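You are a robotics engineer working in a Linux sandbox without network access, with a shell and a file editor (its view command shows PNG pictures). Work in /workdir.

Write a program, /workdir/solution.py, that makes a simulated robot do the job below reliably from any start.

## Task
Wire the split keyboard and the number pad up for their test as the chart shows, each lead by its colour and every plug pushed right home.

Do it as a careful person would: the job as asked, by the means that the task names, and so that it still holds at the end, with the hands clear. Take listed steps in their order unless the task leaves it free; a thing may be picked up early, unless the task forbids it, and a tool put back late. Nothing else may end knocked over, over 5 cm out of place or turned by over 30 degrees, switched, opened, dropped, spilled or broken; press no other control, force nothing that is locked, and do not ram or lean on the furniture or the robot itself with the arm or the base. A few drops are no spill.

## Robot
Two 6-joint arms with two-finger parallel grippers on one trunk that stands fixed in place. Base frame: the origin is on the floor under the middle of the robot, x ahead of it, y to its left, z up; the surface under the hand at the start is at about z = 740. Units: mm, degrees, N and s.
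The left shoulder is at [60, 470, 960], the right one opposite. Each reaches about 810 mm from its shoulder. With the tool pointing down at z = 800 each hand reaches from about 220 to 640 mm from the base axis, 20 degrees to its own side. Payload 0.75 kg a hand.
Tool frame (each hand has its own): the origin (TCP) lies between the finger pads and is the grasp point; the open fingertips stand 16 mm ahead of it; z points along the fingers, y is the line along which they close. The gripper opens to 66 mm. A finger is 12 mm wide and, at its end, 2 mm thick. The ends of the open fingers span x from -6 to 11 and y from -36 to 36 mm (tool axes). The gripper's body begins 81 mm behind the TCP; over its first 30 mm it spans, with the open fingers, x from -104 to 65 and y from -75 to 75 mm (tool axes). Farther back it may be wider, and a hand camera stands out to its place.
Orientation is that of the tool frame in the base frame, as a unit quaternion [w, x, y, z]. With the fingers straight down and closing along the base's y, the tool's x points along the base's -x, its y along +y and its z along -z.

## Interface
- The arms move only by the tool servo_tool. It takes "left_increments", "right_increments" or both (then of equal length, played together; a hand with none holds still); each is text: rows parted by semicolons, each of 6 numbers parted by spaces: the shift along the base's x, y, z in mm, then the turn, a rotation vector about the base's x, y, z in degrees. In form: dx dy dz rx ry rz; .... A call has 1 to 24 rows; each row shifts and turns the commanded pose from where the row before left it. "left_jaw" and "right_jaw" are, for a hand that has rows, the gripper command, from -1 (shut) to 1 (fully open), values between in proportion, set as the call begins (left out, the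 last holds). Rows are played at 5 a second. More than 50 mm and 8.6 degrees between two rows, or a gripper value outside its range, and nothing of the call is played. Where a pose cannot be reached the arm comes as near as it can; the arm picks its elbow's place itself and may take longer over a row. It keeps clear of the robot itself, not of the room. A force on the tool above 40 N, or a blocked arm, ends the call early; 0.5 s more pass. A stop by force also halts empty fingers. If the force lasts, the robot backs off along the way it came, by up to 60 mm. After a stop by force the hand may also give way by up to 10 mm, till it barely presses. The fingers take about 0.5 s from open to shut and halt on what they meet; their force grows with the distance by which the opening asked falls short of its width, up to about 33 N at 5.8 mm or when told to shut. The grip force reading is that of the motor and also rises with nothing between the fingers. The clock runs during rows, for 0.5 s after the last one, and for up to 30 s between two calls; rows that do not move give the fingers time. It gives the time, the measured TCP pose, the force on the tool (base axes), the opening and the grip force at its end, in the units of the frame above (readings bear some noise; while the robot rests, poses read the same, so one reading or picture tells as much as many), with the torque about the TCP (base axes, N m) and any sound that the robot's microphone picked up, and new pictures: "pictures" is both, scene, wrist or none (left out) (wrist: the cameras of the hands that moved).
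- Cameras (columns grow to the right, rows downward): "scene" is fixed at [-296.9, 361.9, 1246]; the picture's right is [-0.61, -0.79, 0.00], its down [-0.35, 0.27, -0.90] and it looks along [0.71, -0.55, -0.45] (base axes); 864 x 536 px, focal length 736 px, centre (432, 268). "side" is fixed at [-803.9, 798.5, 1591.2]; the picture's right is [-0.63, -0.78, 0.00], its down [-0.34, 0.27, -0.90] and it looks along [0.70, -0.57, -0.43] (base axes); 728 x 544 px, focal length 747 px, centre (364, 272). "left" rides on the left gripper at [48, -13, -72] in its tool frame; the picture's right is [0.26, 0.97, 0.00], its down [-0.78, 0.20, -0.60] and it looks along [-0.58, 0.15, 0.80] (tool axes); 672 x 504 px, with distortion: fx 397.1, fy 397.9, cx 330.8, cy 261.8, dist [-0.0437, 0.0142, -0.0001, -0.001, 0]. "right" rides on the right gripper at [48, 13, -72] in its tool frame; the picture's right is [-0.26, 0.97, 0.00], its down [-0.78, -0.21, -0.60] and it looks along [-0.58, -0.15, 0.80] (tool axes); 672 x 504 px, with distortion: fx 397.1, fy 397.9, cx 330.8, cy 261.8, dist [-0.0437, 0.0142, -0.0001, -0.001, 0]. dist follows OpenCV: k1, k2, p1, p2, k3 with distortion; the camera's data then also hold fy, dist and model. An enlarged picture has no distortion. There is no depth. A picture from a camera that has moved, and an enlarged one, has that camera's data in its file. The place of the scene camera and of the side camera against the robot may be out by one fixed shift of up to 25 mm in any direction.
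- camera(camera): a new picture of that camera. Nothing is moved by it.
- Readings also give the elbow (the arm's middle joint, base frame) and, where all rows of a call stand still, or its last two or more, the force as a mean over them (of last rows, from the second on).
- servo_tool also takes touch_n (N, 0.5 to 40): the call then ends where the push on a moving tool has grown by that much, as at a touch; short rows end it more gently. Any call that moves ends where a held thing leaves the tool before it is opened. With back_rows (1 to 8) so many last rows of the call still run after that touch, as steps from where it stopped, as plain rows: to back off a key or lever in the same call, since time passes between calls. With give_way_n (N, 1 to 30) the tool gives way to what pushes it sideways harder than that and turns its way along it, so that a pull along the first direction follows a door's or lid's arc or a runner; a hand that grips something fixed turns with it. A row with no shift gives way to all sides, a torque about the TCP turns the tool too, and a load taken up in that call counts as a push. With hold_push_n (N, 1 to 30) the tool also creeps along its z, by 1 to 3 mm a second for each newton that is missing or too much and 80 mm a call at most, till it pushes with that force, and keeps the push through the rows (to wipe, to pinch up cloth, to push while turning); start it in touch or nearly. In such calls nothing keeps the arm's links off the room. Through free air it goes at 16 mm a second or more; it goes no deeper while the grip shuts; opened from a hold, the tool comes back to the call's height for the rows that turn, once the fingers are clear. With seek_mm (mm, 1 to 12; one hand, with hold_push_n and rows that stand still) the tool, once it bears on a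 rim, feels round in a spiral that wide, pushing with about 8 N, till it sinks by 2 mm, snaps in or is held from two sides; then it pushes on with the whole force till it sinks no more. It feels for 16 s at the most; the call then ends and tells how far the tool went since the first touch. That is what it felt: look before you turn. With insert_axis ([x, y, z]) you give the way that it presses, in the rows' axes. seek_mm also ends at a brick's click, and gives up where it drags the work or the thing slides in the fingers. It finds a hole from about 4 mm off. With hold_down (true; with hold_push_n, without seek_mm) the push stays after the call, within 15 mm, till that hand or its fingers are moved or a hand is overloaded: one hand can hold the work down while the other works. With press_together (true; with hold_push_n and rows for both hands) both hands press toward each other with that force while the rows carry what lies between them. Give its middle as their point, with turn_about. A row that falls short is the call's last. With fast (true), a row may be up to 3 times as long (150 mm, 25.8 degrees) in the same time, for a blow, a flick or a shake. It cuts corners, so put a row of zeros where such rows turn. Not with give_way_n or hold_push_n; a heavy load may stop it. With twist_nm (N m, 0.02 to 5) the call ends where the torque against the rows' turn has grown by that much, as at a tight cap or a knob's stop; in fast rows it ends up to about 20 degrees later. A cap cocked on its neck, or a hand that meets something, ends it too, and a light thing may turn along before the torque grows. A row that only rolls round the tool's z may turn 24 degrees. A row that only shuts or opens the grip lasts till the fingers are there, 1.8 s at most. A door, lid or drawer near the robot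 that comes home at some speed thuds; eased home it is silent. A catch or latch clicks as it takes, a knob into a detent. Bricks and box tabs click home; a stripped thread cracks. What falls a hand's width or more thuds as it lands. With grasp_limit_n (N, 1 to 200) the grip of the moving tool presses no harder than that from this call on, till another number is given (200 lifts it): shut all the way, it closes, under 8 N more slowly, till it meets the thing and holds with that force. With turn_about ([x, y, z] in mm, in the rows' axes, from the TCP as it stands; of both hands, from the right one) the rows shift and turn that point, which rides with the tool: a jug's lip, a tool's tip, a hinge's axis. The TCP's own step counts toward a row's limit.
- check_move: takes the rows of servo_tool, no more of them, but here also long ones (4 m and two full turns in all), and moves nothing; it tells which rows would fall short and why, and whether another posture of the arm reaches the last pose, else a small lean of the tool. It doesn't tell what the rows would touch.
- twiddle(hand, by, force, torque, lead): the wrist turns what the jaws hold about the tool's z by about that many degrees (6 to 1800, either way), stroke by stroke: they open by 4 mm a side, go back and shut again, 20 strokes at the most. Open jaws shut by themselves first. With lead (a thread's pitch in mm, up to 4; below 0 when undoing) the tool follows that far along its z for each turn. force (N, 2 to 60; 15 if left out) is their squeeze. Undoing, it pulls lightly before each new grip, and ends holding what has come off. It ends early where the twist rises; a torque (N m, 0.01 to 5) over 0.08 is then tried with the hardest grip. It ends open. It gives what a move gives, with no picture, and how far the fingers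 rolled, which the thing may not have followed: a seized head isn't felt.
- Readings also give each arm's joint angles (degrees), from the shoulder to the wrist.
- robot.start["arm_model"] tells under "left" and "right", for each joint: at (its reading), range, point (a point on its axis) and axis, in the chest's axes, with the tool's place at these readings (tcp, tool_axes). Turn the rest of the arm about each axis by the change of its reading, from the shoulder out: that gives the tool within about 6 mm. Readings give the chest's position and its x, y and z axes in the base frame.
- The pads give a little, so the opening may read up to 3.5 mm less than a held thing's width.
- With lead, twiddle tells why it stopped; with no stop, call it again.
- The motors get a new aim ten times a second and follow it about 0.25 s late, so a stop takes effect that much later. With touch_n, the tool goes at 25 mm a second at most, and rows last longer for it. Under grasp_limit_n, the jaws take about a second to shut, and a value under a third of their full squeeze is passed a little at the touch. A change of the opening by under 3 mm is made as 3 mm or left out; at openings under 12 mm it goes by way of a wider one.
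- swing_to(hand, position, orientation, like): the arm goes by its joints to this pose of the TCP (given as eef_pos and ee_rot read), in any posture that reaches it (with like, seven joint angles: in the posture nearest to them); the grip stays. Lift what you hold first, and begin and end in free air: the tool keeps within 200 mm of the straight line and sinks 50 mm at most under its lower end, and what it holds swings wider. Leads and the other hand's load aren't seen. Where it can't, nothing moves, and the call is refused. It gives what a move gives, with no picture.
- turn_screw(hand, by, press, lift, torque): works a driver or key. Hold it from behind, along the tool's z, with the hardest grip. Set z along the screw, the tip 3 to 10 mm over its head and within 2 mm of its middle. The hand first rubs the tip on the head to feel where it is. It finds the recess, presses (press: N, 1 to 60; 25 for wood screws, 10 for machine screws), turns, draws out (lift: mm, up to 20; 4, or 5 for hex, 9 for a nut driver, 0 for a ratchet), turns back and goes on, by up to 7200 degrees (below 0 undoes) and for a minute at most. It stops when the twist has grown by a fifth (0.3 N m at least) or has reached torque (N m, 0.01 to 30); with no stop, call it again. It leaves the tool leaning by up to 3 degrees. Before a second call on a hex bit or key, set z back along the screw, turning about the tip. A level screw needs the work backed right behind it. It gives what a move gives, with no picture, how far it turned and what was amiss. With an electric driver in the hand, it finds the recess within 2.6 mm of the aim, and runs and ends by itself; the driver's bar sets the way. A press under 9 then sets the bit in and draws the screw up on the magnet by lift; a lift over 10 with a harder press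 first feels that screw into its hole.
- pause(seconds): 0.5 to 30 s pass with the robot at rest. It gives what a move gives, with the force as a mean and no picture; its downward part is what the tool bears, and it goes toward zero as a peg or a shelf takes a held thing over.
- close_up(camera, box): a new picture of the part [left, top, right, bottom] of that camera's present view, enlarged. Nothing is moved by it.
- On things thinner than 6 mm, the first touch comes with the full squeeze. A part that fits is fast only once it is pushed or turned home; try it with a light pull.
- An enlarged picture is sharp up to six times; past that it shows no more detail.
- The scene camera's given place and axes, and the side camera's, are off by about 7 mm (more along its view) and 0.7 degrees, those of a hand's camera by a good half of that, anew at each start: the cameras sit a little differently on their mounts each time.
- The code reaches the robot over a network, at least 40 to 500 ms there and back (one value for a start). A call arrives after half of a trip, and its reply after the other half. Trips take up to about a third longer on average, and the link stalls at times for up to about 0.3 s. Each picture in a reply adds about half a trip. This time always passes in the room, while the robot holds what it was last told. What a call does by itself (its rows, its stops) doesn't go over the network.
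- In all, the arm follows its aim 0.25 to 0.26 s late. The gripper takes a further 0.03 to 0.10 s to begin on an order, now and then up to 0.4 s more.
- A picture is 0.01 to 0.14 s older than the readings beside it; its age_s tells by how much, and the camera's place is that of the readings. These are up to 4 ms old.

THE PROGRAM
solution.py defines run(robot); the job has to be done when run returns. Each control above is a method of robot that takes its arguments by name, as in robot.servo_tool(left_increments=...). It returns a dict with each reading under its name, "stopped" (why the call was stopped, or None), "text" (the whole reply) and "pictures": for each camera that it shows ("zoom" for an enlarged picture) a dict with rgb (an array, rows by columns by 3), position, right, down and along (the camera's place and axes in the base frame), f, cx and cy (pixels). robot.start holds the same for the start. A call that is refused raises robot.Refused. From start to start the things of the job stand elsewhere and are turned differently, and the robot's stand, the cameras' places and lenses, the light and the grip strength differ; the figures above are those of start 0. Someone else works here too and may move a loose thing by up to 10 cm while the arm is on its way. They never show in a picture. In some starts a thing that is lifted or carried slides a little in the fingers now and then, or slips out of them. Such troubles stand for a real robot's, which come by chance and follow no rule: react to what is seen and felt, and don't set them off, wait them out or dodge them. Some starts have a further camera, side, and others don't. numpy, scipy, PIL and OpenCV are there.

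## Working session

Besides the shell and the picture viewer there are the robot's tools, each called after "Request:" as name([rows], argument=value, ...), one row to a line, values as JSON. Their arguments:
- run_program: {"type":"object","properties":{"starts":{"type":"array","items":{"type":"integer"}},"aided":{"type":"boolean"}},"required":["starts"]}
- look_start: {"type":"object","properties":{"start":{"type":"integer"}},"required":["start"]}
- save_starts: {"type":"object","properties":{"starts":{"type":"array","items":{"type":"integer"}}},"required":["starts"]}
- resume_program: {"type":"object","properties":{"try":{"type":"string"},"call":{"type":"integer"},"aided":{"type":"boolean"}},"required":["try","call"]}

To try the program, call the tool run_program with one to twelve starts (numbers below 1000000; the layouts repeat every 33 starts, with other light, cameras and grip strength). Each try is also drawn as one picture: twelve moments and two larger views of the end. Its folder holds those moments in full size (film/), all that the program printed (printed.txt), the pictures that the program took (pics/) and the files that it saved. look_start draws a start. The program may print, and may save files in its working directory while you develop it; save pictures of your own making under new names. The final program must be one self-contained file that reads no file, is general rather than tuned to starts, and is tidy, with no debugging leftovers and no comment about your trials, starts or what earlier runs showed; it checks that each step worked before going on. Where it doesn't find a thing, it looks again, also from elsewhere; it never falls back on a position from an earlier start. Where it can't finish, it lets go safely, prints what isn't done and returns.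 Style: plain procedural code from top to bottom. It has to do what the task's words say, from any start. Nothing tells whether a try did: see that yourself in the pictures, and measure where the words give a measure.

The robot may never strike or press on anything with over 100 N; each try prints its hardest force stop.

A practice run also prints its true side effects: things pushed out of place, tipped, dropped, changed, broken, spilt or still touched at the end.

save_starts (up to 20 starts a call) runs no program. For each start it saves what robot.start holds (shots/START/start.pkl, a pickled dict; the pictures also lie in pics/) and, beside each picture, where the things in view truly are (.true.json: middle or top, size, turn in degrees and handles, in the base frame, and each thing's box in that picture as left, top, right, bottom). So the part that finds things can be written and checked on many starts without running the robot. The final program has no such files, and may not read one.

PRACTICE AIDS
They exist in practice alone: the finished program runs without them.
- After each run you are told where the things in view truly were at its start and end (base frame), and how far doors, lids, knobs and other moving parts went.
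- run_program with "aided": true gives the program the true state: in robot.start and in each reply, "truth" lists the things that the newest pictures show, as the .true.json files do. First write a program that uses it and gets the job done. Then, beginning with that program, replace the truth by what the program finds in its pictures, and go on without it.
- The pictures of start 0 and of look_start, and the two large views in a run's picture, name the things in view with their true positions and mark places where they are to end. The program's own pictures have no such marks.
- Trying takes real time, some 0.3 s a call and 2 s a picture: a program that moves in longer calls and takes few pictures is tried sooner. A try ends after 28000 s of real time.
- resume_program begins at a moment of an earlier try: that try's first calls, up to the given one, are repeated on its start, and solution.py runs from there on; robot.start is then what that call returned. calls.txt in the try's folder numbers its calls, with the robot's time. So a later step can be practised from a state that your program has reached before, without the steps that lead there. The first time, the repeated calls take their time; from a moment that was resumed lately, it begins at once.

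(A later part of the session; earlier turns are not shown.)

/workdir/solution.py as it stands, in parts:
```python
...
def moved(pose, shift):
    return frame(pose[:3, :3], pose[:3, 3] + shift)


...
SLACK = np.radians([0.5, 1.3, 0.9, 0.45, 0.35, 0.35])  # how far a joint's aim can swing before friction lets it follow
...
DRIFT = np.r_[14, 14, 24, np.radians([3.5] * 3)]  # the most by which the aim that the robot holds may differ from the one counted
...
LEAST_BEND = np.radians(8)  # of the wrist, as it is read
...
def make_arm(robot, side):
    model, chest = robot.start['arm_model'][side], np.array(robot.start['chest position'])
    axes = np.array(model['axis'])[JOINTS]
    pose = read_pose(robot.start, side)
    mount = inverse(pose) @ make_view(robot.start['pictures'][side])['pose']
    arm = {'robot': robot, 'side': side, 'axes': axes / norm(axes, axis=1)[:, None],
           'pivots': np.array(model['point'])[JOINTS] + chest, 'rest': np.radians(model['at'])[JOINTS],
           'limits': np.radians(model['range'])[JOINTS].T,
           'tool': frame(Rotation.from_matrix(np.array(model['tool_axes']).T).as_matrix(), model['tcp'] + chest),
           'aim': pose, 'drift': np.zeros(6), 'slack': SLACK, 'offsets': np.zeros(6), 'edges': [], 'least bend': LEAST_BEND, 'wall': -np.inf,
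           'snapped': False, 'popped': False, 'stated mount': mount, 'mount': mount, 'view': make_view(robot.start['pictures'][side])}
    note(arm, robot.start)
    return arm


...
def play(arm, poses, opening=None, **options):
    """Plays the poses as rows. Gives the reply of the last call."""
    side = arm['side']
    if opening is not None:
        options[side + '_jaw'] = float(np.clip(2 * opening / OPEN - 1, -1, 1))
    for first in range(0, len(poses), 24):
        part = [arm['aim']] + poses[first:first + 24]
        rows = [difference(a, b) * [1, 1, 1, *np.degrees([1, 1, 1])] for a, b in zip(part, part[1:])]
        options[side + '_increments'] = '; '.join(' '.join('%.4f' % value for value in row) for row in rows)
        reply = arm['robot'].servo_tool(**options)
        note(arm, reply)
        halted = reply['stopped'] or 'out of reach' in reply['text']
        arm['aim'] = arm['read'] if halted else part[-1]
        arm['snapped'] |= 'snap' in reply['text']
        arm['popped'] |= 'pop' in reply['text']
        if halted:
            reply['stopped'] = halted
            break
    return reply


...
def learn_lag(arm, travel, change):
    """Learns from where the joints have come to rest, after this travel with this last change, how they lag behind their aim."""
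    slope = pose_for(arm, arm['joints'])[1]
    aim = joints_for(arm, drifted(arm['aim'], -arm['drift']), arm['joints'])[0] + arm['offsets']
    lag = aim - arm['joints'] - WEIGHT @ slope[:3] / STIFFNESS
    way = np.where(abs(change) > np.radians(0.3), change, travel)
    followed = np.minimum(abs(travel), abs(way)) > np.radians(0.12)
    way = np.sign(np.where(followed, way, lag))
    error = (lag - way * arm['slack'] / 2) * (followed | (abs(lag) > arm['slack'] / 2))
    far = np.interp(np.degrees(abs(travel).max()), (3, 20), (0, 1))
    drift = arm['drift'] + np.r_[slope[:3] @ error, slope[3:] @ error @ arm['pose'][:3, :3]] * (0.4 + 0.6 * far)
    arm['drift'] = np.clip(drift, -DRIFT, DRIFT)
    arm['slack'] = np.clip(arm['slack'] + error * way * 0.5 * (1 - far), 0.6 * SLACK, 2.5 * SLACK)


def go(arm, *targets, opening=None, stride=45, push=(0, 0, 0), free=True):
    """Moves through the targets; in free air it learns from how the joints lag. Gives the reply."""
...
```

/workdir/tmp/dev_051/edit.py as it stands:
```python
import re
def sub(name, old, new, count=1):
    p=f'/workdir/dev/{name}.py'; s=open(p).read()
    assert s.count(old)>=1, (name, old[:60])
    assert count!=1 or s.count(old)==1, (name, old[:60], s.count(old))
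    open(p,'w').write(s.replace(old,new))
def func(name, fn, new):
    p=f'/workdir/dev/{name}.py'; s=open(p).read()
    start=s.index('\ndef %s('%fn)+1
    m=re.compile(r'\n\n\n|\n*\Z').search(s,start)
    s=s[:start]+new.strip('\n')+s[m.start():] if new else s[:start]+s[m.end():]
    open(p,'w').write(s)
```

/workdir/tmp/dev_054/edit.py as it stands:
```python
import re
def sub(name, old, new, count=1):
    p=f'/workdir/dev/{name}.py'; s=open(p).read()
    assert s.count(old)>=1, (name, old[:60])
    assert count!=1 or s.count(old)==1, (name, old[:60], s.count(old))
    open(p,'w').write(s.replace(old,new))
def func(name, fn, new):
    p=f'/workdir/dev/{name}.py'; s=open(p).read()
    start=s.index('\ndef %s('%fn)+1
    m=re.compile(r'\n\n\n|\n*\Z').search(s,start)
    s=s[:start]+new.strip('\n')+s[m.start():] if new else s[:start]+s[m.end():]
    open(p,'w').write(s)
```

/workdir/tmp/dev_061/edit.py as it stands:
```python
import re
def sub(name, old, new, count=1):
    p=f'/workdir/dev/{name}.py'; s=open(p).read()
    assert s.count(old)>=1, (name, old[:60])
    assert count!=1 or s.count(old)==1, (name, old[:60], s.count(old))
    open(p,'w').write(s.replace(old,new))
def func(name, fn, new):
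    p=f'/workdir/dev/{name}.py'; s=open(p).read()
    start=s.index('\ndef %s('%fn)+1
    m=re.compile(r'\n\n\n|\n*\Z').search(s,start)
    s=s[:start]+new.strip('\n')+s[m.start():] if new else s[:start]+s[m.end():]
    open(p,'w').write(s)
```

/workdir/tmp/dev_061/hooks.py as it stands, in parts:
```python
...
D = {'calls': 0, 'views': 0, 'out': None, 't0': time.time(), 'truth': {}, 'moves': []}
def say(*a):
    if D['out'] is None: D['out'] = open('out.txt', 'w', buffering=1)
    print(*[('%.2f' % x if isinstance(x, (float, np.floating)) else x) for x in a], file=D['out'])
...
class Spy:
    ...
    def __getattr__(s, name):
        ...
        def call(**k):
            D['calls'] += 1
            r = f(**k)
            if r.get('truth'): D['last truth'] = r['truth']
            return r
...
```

View /workdir/tmp/m1.png

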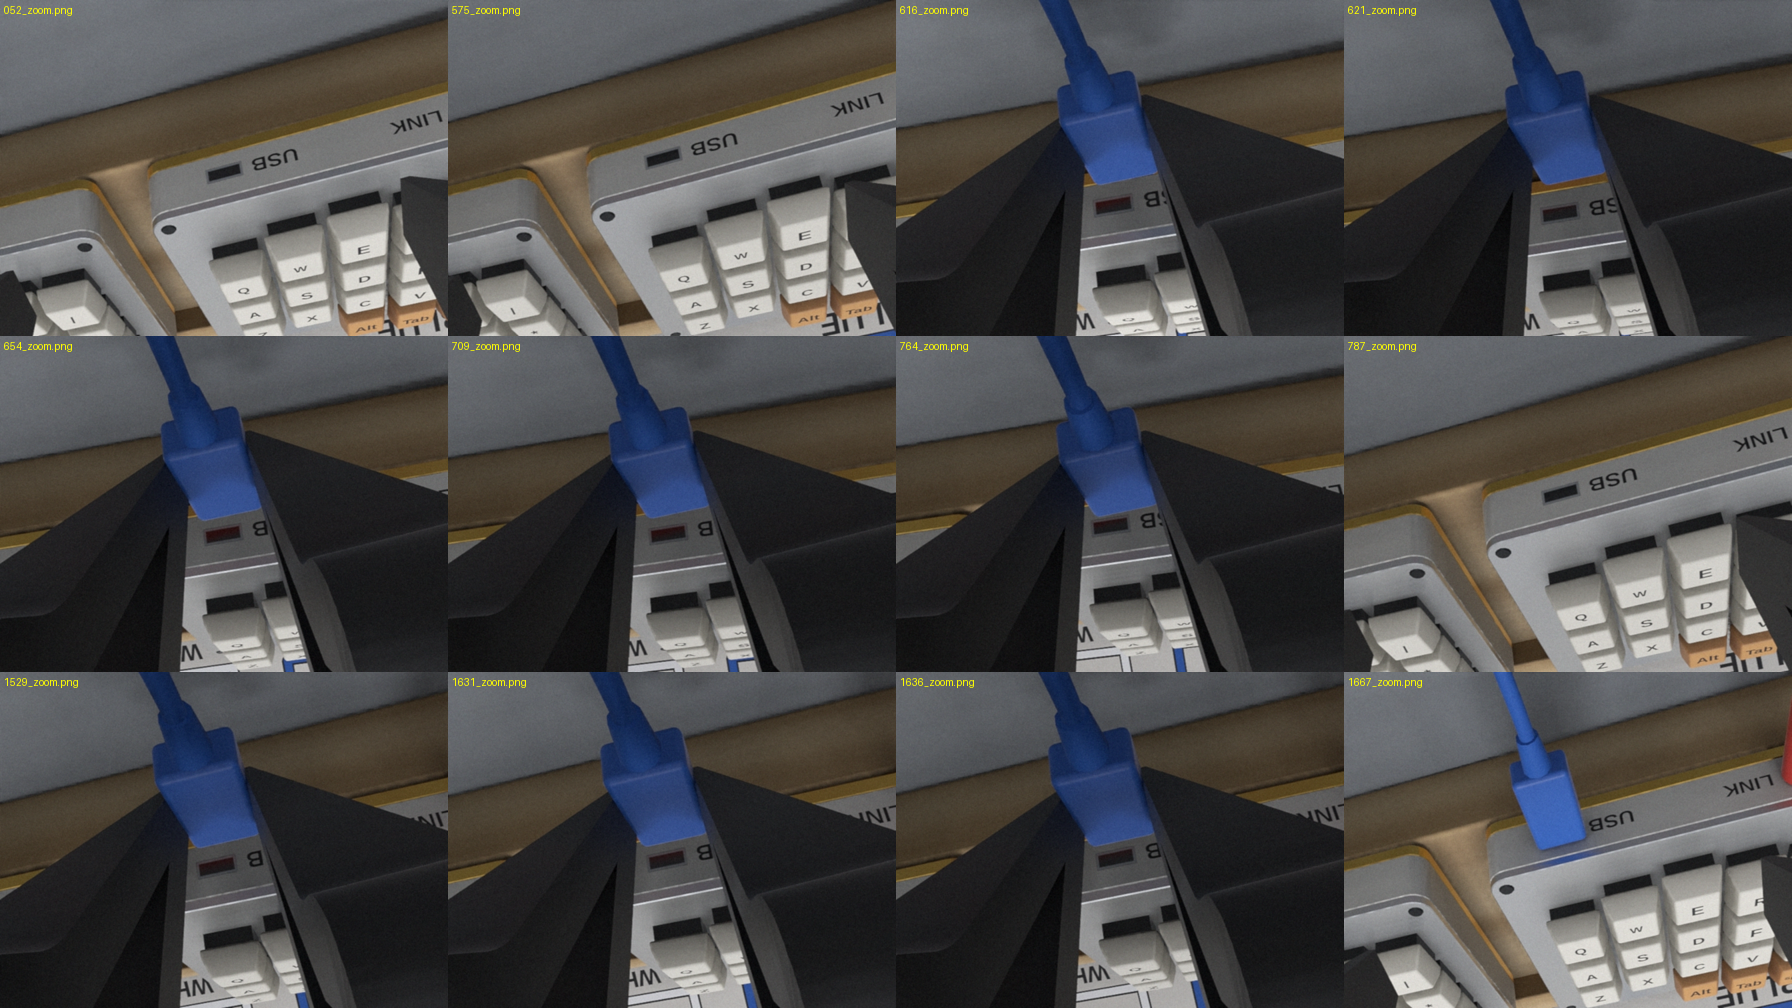

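View /workdir/tmp/m2.png

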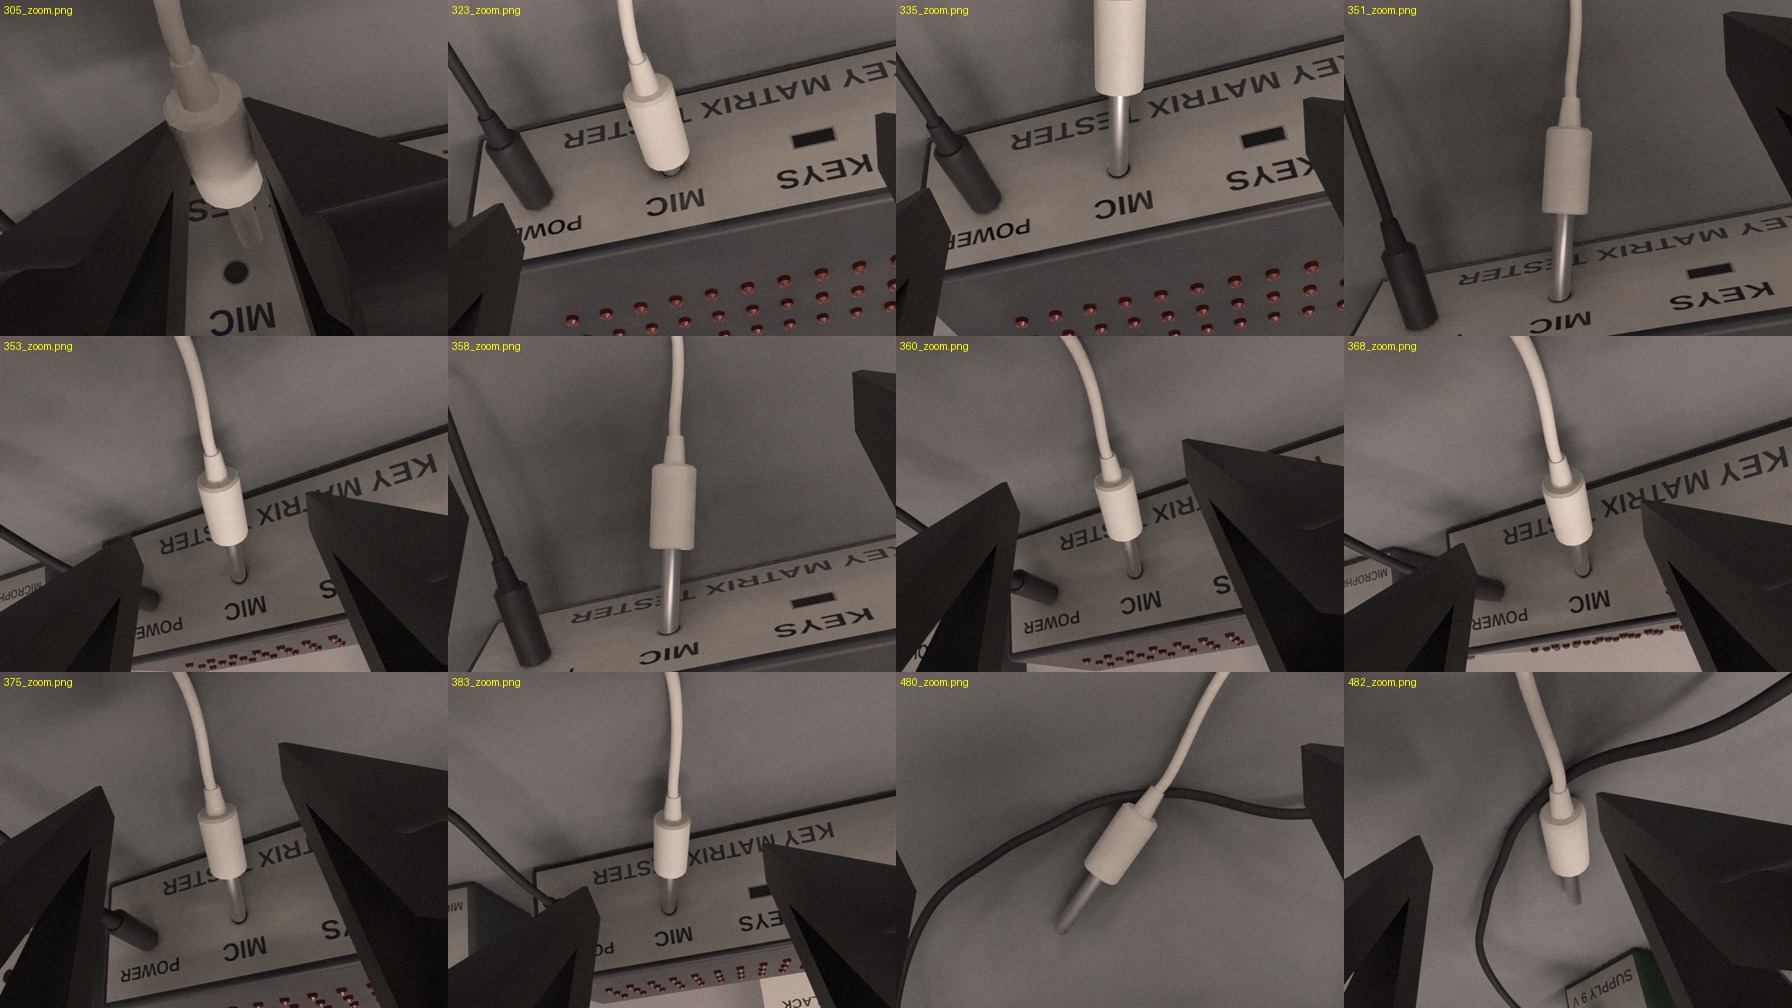

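```bash
cd /workdir; diff tmp/solution_054.py tmp/solution_061.py; sed -n 290,330p runs/061_start501/calls.txt | tr '\n' ';'; echo; cat > tmp/probe.py <<'E'
def run(robot):
    print(robot.start['text'])
    for k in range(2):
        print(robot.servo_tool(right_increments='0 0 0 0 0 0')['text'])
E
grep -n "def let_go" -A16 dev/table.py; grep -n "def pick_up" -A50 dev/table.py; grep -n "def holds" -A6 dev/table.py
```

```text
1211,1212c1211,1212
<     go(arm, backed(hand, 0, -3.5), stride=3.5, free=False)
<     go(arm, moved(arm['pose'], (0, 0, 0.4)), free=False)
---
>     if not go(arm, backed(hand, 0, -3.5), stride=3.5, free=False)['stopped']:  # after a stop, the robot eases off by itself
>         go(arm, moved(arm['pose'], (0, 0, 0.4)), free=False)
290 392.8 s servo_tool;291 393.8 s servo_tool;292 395.0 s servo_tool;293 396.9 s servo_tool;294 397.9 s servo_tool;295 398.1 s close_up;296 398.3 s camera;297 402.1 s servo_tool;298 402.2 s close_up;299 402.5 s camera;300 405.4 s servo_tool;301 405.6 s close_up;302 405.8 s camera;303 407.4 s servo_tool;304 407.6 s close_up;305 407.8 s camera;306 410.4 s servo_tool;307 410.5 s camera;308 412.9 s servo_tool;309 413.0 s camera;310 413.4 s close_up;311 416.4 s servo_tool;312 416.5 s close_up;313 417.9 s servo_tool;314 419.0 s servo_tool;315 421.6 s servo_tool;316 421.8 s camera;317 422.3 s close_up;318 425.4 s servo_tool;319 425.5 s close_up;320 426.9 s servo_tool;321 427.9 s servo_tool;322 430.4 s servo_tool;323 430.6 s camera;324 431.1 s close_up;325 434.4 s servo_tool;326 434.5 s close_up;327 435.9 s servo_tool;328 436.9 s servo_tool;329 439.8 s servo_tool;330 439.9 s camera;
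225:def let_go(arm, width):
226-    """Eases the push off, opens the fingers just enough and takes them away upward."""
227-    hand = arm['pose']
228-    go(arm, hand, free=False)
229-    play(arm, [arm['aim']] * 2, width + 12)
230-    go(arm, backed(hand, 2, 20), backed(hand, 20, 75), stride=20)
231-
232-
233-def holds(arm, plug):
234-    return -4.5 < arm['width'] - plug['grip']['width'] < (0.5 if plug['grip']['behind'] < BODY else 1.5)
235-
236-
237-def note_drawn(job, socket, y):
238-    """Notes that a socket's plug was drawn this far to the left, and where that has taken the lead's other plug."""
239-    socket['draw'], other = None, mate_of(job, socket)['plug']
240-    if other:
241-        other['pose'][1, 3] = max(other['pose'][1, 3], y - LEADS[socket['colour']])
254:def pick_up(job, side, socket, grip):
255-    """Takes a socket's plug off the table and lifts it. Tells whether it is in the fingers."""
256-    arm, plug = take_arm(job, side), socket['plug']
257-    say('PICK', side, {k: round(float(v), 1) for k, v in grip.items()})  # DEV
258-    plug['grip'], kind, roll = grip, plug['kind'], roll_of(plug['pose'])
259-    hand = grasp_pose(kind, plug['pose'], grip)
260-    if not look_close(job, arm, socket, backed(hand, 15 - max(0, grip['behind'] - 25) * np.cos(np.radians(grip['turned'])), 32)):
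261-        return False
262-    if plug['kind'] != kind or (abs(roll_of(plug['pose']) - roll) > 12 and not can_take(job, side, kind, plug['pose'], grip)):
263-        return False
264-    hand = grasp_pose(kind, plug['pose'], grip)
265-    if not settle(arm, backed(hand, 0, 17), 1.5, 2, opening=grip['opening']):
266-        return False
267-    if not go(arm, backed(hand, 0, -3.5), stride=3.5, free=False)['stopped']:  # after a stop, the robot eases off by itself
268-        go(arm, moved(arm['pose'], (0, 0, 0.4)), free=False)
269-    say('down', six(arm['pose'], hand))  # DEV
270-    play(arm, [arm['aim']] * 4, 0)
271-    plug['held'] = inverse(arm['pose']) @ plug['pose']
272-    say('gripped', arm['width'], holds(arm, plug), six(plug['held'], frame(DOWN)) * [-1, 1, -1, 1, 1, 1])  # DEV
273-    if not holds(arm, plug):
274-        let_go(arm, grip['opening'] - 10)
275-        return False
276-    along, across = plug['clutter'].T
277-    beside = (along > 5 - grip['behind']) & (along < PINS[kind][0]) & (abs(across) < BODIES[kind][0] / 2 + 4)
278-    if min(np.sum(beside & (across > 0)), np.sum(beside & (across < 0))) > 12 or is_covered(plug['cover']):  # it lies under a lead
279-        back = np.r_[-along[beside], plug['cover']].max() + PINS[kind][0]
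280-        hand = moved(hand, plug['pose'][:3, 0] * (-back, -back, 0) + (0, 0, 2))
281-        say('BACK OUT')  # DEV
282-        go(arm, hand, stride=10, free=False)
283-    go(arm, backed(hand, 0, CARRY - hand[2, 3] if grip['behind'] < BODY else 35), stride=20)
284-    return holds(arm, plug)
285-
286-
287-def put_down(arm, plug, pose, lean=0):
288-    """Lays the held plug on the table, placed and turned as the pose is."""
289-    hand = grasp_pose(plug['kind'], pose, {**plug['grip'], 'lean': lean, 'aside': 0, 'opening': plug['grip']['width']})
290-    go(arm, moved(hand, (0, 0, arm['pose'][2, 3] - hand[2, 3])), moved(hand, (0, 0, 16)), stride=25)
291-    for height in range(8, -17, -4):
292-        stopped = go(arm, moved(hand, (0, 0, height)), stride=3, free=False)['stopped']
293-        if stopped or arm['pose'][2, 3] > hand[2, 3] + height + 2.5 or arm['force'][2] > 12:
294-            break
295-    say('put', height, arm['pose'][:3, 3] - hand[:3, 3])  # DEV
296-    go(arm, moved(arm['pose'], (0, 0, 1.5 + abs(lean) / 10)), free=False)
297-    let_go(arm, plug['grip']['width'])
298-    plug['pose'] = pose
299-
300-
301-def laid(x, y, z, yaw):
302-    return frame(turn([0, 0, np.radians(yaw)]), (x, y, z)) @ frame(origin=-MIDDLE)
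303-
304-
233:def holds(arm, plug):
234-    return -4.5 < arm['width'] - plug['grip']['width'] < (0.5 if plug['grip']['behind'] < BODY else 1.5)
235-
236-
237-def note_drawn(job, socket, y):
238-    """Notes that a socket's plug was drawn this far to the left, and where that has taken the lead's other plug."""
239-    socket['draw'], other = None, mate_of(job, socket)['plug']
```

```bash
cd /workdir; sed -n 250,300p runs/061_start501/calls.txt | tr '\n' ';'; echo; ls runs/061_start501/pics/*.png | sed 's/.*\///' | sort -n | awk -F_ '$1>285 && $1<356' | tr '\n' ' '; cp tmp/probe.py solution.py
```

```text
250 337.9 s close_up;251 343.0 s servo_tool;252 343.2 s close_up;253 344.6 s servo_tool;254 347.0 s servo_tool;255 348.1 s servo_tool;256 349.7 s servo_tool;257 351.4 s servo_tool;258 353.0 s servo_tool;259 353.1 s close_up;260 357.2 s servo_tool;261 358.6 s servo_tool;262 358.7 s close_up;263 359.0 s camera;264 360.8 s servo_tool;265 362.5 s servo_tool;266 363.9 s servo_tool;267 364.1 s close_up;268 364.4 s camera;269 366.1 s servo_tool;270 367.2 s servo_tool;271 368.6 s servo_tool;272 369.6 s servo_tool;273 371.1 s servo_tool;274 372.3 s servo_tool;275 373.6 s servo_tool;276 375.2 s servo_tool;277 376.6 s servo_tool;278 378.1 s servo_tool;279 379.3 s servo_tool;280 381.1 s servo_tool;281 382.3 s servo_tool;282 384.1 s servo_tool;283 385.2 s servo_tool;284 385.3 s close_up;285 385.5 s camera;286 387.4 s servo_tool;287 388.5 s servo_tool;288 390.1 s servo_tool;289 391.1 s servo_tool;290 392.8 s servo_tool;291 393.8 s servo_tool;292 395.0 s servo_tool;293 396.9 s servo_tool;294 397.9 s servo_tool;295 398.1 s close_up;296 398.3 s camera;297 402.1 s servo_tool;298 402.2 s close_up;299 402.5 s camera;300 405.4 s servo_tool;
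286_right.png 287_zoom.png 289_zoom.png 297_zoom.png 300_zoom.png 301_right.png 305_zoom.png 306_right.png 323_zoom.png 324_right.png 335_zoom.png 336_right.png 338_zoom.png 339_right.png 341_zoom.png 342_right.png 345_zoom.png 346_right.png 348_right.png 350_right.png 351_zoom.png 353_zoom.png 
```

Request:
resume_program(try="061_start501", call=280)

```text
start 501: the program ran to its end; ended at 383 s after 2 calls; force stops 0; side effects: tr white lead a is still touched; picture: runs/062_start501/film.png
truly, at the start (base frame, mm): red test lead middle [492.0, 69.0, 743.0]; red small jack plug middle [487.0, 222.0, 745.0], turned 2.0 degrees; red small jack plug middle [498.0, -85.0, 745.0], turned -178.0 degrees; blue test lead middle [323.0, -60.0, 742.0]; blue narrow usb plug middle [298.0, 179.0, 744.0], turned 6.0 degrees; blue wide usb plug middle [348.0, -300.0, 745.0], turned -174.0 degrees; yellow test lead middle [412.0, 114.0, 743.0]; yellow narrow usb plug middle [402.0, 279.0, 744.0], turned 3.0 degrees; yellow wide usb plug middle [421.0, -53.0, 745.0], turned -177.0 degrees; white test lead middle [455.0, -310.0, 745.0]; white large jack plug middle [430.0, -146.0, 747.0], turned -1.0 degrees; white large jack plug middle [468.0, -475.0, 747.0], turned 171.0 degrees; black test lead middle [420.0, -374.0, 743.0]; black power plug middle [481.0, -208.0, 746.0], turned -20.0 degrees; black power plug middle [377.0, -544.0, 746.0], turned 169.0 degrees; left keyboard half middle [555.0, 73.0, 786.0], turned 95.0 degrees
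truly, at the end (base frame, mm): red test lead middle [492.0, 69.0, 743.0]; red small jack plug middle [487.0, 222.0, 745.0], turned 2.0 degrees; red small jack plug middle [498.0, -85.0, 745.0], turned -178.0 degrees; blue test lead middle [326.0, -60.0, 742.0]; blue narrow usb plug middle [298.0, 179.0, 744.0], turned 6.0 degrees; blue wide usb plug middle [360.0, -298.0, 745.0], turned -175.0 degrees; yellow test lead middle [412.0, 114.0, 743.0]; yellow narrow usb plug middle [402.0, 279.0, 744.0], turned 3.0 degrees; yellow wide usb plug middle [421.0, -53.0, 745.0], turned -177.0 degrees; white test lead middle [387.0, -294.0, 755.0]; white large jack plug middle [509.0, -254.0, 779.0], turned -89.0 degrees; white large jack plug middle [422.0, -408.0, 748.0], turned -139.0 degrees; black test lead middle [429.0, -396.0, 761.0]; black power plug middle [506.0, -302.0, 780.0], turned -90.0 degrees; black power plug middle [505.0, -497.0, 780.0], turned -90.0 degrees; number pad middle [573.0, -62.0, 786.0], turned 90.0 degrees
time: 381.1
left_eef_pos: [275.2, 329.4, 1001.2]
left_ee_rot: [-0.004, 0.002, 1.0, -0.008]
left_force: [0.9, -0.3, -0.2]
left_ft_torque: [0.05, -0.01, 0.01]
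left_width: 66.0
left_grasp_force: 0.1
left_joint angles: [32.4, -18.1, 0.0, 120.2, 1.1, 77.9, 32.0]
left_elbow: [29.0, 490.2, 1264.0]
right_eef_pos: [496.4, -249.3, 792.2]
right_ee_rot: [0.18, 0.009, 0.984, 0.007]
right_force: [17.8, -2.1, 5.5]
right_ft_torque: [-0.15, -0.34, 0.0]
right_width: 13.5
right_grasp_force: 26.4
right_joint angles: [30.8, 31.5, 0.0, 101.7, -20.0, 30.0, 47.9]
right_elbow: [237.9, -363.8, 1184.9]
right joints allow a turn about the tool's z of: [120.0, -220.0]
chest position: [0.2, -0.0, 960.0]
chest axes: [[1.0, 0.0, -0.0001], [0.0, 1.0, 0.0], [0.0001, 0.0, 1.0]]
time: 381.9
left_eef_pos: [275.2, 329.4, 1001.2]
left_ee_rot: [-0.004, 0.002, 1.0, -0.008]
left_force: [0.7, -0.3, 0.2]
left_mean force: [0.01, 0.14, -0.03]
left_ft_torque: [-0.01, 0.03, 0.01]
left_width: 66.0
left_grasp_force: 0.0
left_joint angles: [32.4, -18.1, 0.0, 120.2, 1.1, 77.9, 32.0]
left_elbow: [29.0, 490.2, 1264.0]
right_eef_pos: [496.2, -249.3, 792.1]
right_ee_rot: [0.179, 0.009, 0.984, 0.007]
right_force: [17.3, -1.5, 4.6]
right_mean force: [16.49, -2.03, 5.27]
right_ft_torque: [-0.08, -0.33, -0.05]
right_width: 13.5
right_grasp_force: 26.4
right_joint angles: [30.9, 31.5, 0.0, 101.7, -20.0, 30.0, 47.9]
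right_elbow: [237.9, -363.8, 1184.9]
right joints allow a turn about the tool's z of: [120.0, -220.0]
chest position: [0.2, -0.0, 960.0]
chest axes: [[1.0, 0.0, -0.0001], [0.0, 1.0, 0.0], [0.0001, 0.0, 1.0]]
time: 382.7
left_eef_pos: [275.2, 329.4, 1001.2]
left_ee_rot: [-0.004, 0.002, 1.0, -0.008]
left_force: [0.4, 0.0, -0.6]
left_mean force: [-0.02, 0.16, -0.18]
left_ft_torque: [0.0, 0.02, 0.0]
left_width: 66.0
left_grasp_force: 0.1
left_joint angles: [32.4, -18.1, 0.0, 120.2, 1.1, 77.9, 32.0]
left_elbow: [29.0, 490.2, 1264.0]
right_eef_pos: [496.0, -249.3, 792.1]
right_ee_rot: [0.179, 0.009, 0.984, 0.007]
right_force: [15.8, -2.8, 5.7]
right_mean force: [16.46, -2.07, 5.0]
right_ft_torque: [-0.12, -0.3, -0.07]
right_width: 13.5
right_grasp_force: 26.2
right_joint angles: [30.9, 31.5, 0.0, 101.8, -20.0, 30.1, 47.9]
right_elbow: [237.9, -363.8, 1184.9]
right joints allow a turn about the tool's z of: [120.0, -220.0]
chest position: [0.2, -0.0, 960.0]
chest axes: [[1.0, 0.0, -0.0001], [0.0, 1.0, 0.0], [0.0001, 0.0, 1.0]]
```

```bash
cd /workdir; cat runs/062*/printed.txt
```

```text
time: 381.1
left_eef_pos: [275.2, 329.4, 1001.2]
left_ee_rot: [-0.004, 0.002, 1.0, -0.008]
left_force: [0.9, -0.3, -0.2]
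left_ft_torque: [0.05, -0.01, 0.01]
left_width: 66.0
left_grasp_force: 0.1
left_joint angles: [32.4, -18.1, 0.0, 120.2, 1.1, 77.9, 32.0]
left_elbow: [29.0, 490.2, 1264.0]
right_eef_pos: [496.4, -249.3, 792.2]
right_ee_rot: [0.18, 0.009, 0.984, 0.007]
right_force: [17.8, -2.1, 5.5]
right_ft_torque: [-0.15, -0.34, 0.0]
right_width: 13.5
right_grasp_force: 26.4
right_joint angles: [30.8, 31.5, 0.0, 101.7, -20.0, 30.0, 47.9]
right_elbow: [237.9, -363.8, 1184.9]
right joints allow a turn about the tool's z of: [120.0, -220.0]
chest position: [0.2, -0.0, 960.0]
chest axes: [[1.0, 0.0, -0.0001], [0.0, 1.0, 0.0], [0.0001, 0.0, 1.0]]
time: 381.9
left_eef_pos: [275.2, 329.4, 1001.2]
left_ee_rot: [-0.004, 0.002, 1.0, -0.008]
left_force: [0.7, -0.3, 0.2]
left_mean force: [0.01, 0.14, -0.03]
left_ft_torque: [-0.01, 0.03, 0.01]
left_width: 66.0
left_grasp_force: 0.0
left_joint angles: [32.4, -18.1, 0.0, 120.2, 1.1, 77.9, 32.0]
left_elbow: [29.0, 490.2, 1264.0]
right_eef_pos: [496.2, -249.3, 792.1]
right_ee_rot: [0.179, 0.009, 0.984, 0.007]
right_force: [17.3, -1.5, 4.6]
right_mean force: [16.49, -2.03, 5.27]
right_ft_torque: [-0.08, -0.33, -0.05]
right_width: 13.5
right_grasp_force: 26.4
right_joint angles: [30.9, 31.5, 0.0, 101.7, -20.0, 30.0, 47.9]
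right_elbow: [237.9, -363.8, 1184.9]
right joints allow a turn about the tool's z of: [120.0, -220.0]
chest position: [0.2, -0.0, 960.0]
chest axes: [[1.0, 0.0, -0.0001], [0.0, 1.0, 0.0], [0.0001, 0.0, 1.0]]
time: 382.7
left_eef_pos: [275.2, 329.4, 1001.2]
left_ee_rot: [-0.004, 0.002, 1.0, -0.008]
left_force: [0.4, 0.0, -0.6]
left_mean force: [-0.02, 0.16, -0.18]
left_ft_torque: [0.0, 0.02, 0.0]
left_width: 66.0
left_grasp_force: 0.1
left_joint angles: [32.4, -18.1, 0.0, 120.2, 1.1, 77.9, 32.0]
left_elbow: [29.0, 490.2, 1264.0]
right_eef_pos: [496.0, -249.3, 792.1]
right_ee_rot: [0.179, 0.009, 0.984, 0.007]
right_force: [15.8, -2.8, 5.7]
right_mean force: [16.46, -2.07, 5.0]
right_ft_torque: [-0.12, -0.3, -0.07]
right_width: 13.5
right_grasp_force: 26.2
right_joint angles: [30.9, 31.5, 0.0, 101.8, -20.0, 30.1, 47.9]
right_elbow: [237.9, -363.8, 1184.9]
right joints allow a turn about the tool's z of: [120.0, -220.0]
chest position: [0.2, -0.0, 960.0]
chest axes: [[1.0, 0.0, -0.0001], [0.0, 1.0, 0.0], [0.0001, 0.0, 1.0]]
```

```bash
cd /workdir; grep -h -i "back" runs/05[2-9]*/out.txt runs/060*/out.txt runs/04*/out.txt 2>/dev/null | grep -v "BACK OUT" | cut -c1-420 | head -8; cat tmp/only.txt; cat > /tmp/e200.py <<'E'
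from edit import *
sub('motion', """'aim': pose, 'drift': np.zeros(6), 'slack': SLACK, 'offsets': np.zeros(6), 'edges': [], 'least bend': LEAST_BEND, 'wall': -np.inf,
           'snapped': False,""", """'aim': pose, 'drift': np.zeros(6), 'slack': SLACK, 'offsets': np.zeros(6), 'edges': [], 'least bend': LEAST_BEND, 'wall': -np.inf,
           'unsure': 0, 'snapped': False,""")
sub('motion', """        if halted:
            reply['stopped'] = halted
""", """        if halted:
            reply['stopped'], arm['unsure'] = halted, 3
""")
sub('motion', """    arm['drift'] = np.clip(drift, -DRIFT, DRIFT)
""", """    arm['drift'] = np.clip(drift, -DRIFT, DRIFT)
    if arm['unsure'] > 0:  # at a stop, the robot may have drawn its aim far back while the hand was held fast
        arm['aim'], arm['unsure'] = moved(arm['aim'], (arm['drift'] - drift)[:3]), arm['unsure'] - far
        say('UNSURE', arm['unsure'], drift[:3])  # DEV
""")
E
cd dev; PYTHONPATH=.:$PYTHONPATH python /tmp/e200.py; cd ..; python - <<'E'
s=open('/workdir/dev/hooks.py').read()
s=s.replace("""            D['calls'] += 1
""","""            D['calls'] += 1
            if D['calls'] > int(open('/workdir/tmp/maxcalls.txt').read()): raise SystemExit
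""")
open('/workdir/dev/hooks.py','w').write(s)
E
echo 330 > tmp/maxcalls.txt; echo "blue" > tmp/only.txt; cp tmp/solution_dev.py solution.py; diff -r dev tmp/dev_061 -x __pycache__
```

```text
diff -r -x __pycache__ dev/hooks.py tmp/dev_061/hooks.py
33d32
<             if D['calls'] > int(open('/workdir/tmp/maxcalls.txt').read()): raise SystemExit
diff -r -x __pycache__ dev/motion.py tmp/dev_061/motion.py
40c40
<            'unsure': 0, 'snapped': False, 'popped': False, 'stated mount': mount, 'mount': mount, 'view': make_view(robot.start['pictures'][side])}
---
>            'snapped': False, 'popped': False, 'stated mount': mount, 'mount': mount, 'view': make_view(robot.start['pictures'][side])}
143c143
<             reply['stopped'], arm['unsure'] = halted, 3
---
>             reply['stopped'] = halted
172,174d171
<     if arm['unsure'] > 0:  # at a stop, the robot may have drawn its aim far back while the hand was held fast
<         arm['aim'], arm['unsure'] = moved(arm['aim'], (arm['drift'] - drift)[:3]), arm['unsure'] - far
<         say('UNSURE', arm['unsure'], drift[:3])  # DEV
```

Request:
run_program(starts=[499], aided=true)

```text
start 499: the program ran to its end; ended at 455 s after 268 calls; force stops 0; side effects: none; picture: runs/063_start499/film.png
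truly, at the start (base frame, mm): red test lead middle [461.0, 57.0, 743.0]; red small jack plug middle [488.0, 209.0, 745.0], turned -10.0 degrees; red small jack plug middle [436.0, -95.0, 745.0], turned 170.0 degrees; blue test lead middle [410.0, -132.0, 742.0]; blue narrow usb plug middle [354.0, 102.0, 744.0], turned 15.0 degrees; blue wide usb plug middle [453.0, -369.0, 745.0], turned -172.0 degrees; yellow test lead middle [345.0, 57.0, 743.0]; yellow narrow usb plug middle [308.0, 218.0, 744.0], turned 13.0 degrees; yellow wide usb plug middle [381.0, -105.0, 745.0], turned -167.0 degrees; white test lead middle [472.0, -407.0, 743.0]; white large jack plug middle [477.0, -240.0, 747.0], turned 2.0 degrees; white large jack plug middle [466.0, -574.0, 747.0], turned 178.0 degrees; black test lead middle [485.0, -306.0, 744.0]; black power plug middle [489.0, -130.0, 746.0], turned -4.0 degrees; black power plug middle [507.0, -479.0, 746.0], turned -167.0 degrees; left keyboard half middle [569.0, 19.0, 786.0], turned 93.0 degrees
truly, at the end (base frame, mm): red test lead middle [461.0, 57.0, 743.0]; red small jack plug middle [488.0, 209.0, 745.0], turned -10.0 degrees; red small jack plug middle [436.0, -95.0, 745.0], turned 170.0 degrees; blue test lead middle [395.0, -123.0, 759.0]; blue narrow usb plug middle [505.0, -18.0, 780.0], turned -88.0 degrees; blue wide usb plug middle [506.0, -256.0, 780.0], turned -90.0 degrees; yellow test lead middle [345.0, 57.0, 743.0]; yellow narrow usb plug middle [308.0, 218.0, 744.0], turned 13.0 degrees; yellow wide usb plug middle [381.0, -105.0, 745.0], turned -167.0 degrees; white test lead middle [472.0, -407.0, 743.0]; white large jack plug middle [477.0, -240.0, 747.0], turned 2.0 degrees; white large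 jack plug middle [466.0, -574.0, 747.0], turned 178.0 degrees; black test lead middle [485.0, -306.0, 744.0]; black power plug middle [489.0, -130.0, 746.0], turned -4.0 degrees; black power plug middle [507.0, -479.0, 746.0], turned -167.0 degrees; right keyboard half middle [569.0, 167.0, 786.0], turned 94.0 degrees
Not done: the black lead is not in the POWER socket of the tester.
Not done: the black lead is not in the OUT socket of the supply.
Not done: the white lead is not in the MIC socket of the tester.
Not done: the white lead is not in the OUT socket of the microphone.
Not done: the yellow lead is not in the USB socket of the number pad.
Not done: the yellow lead is not in the PAD socket of the tester.
Not done: the red lead is not in the LINK socket of the right half.
Not done: the red lead is not in the LINK socket of the left half.
```

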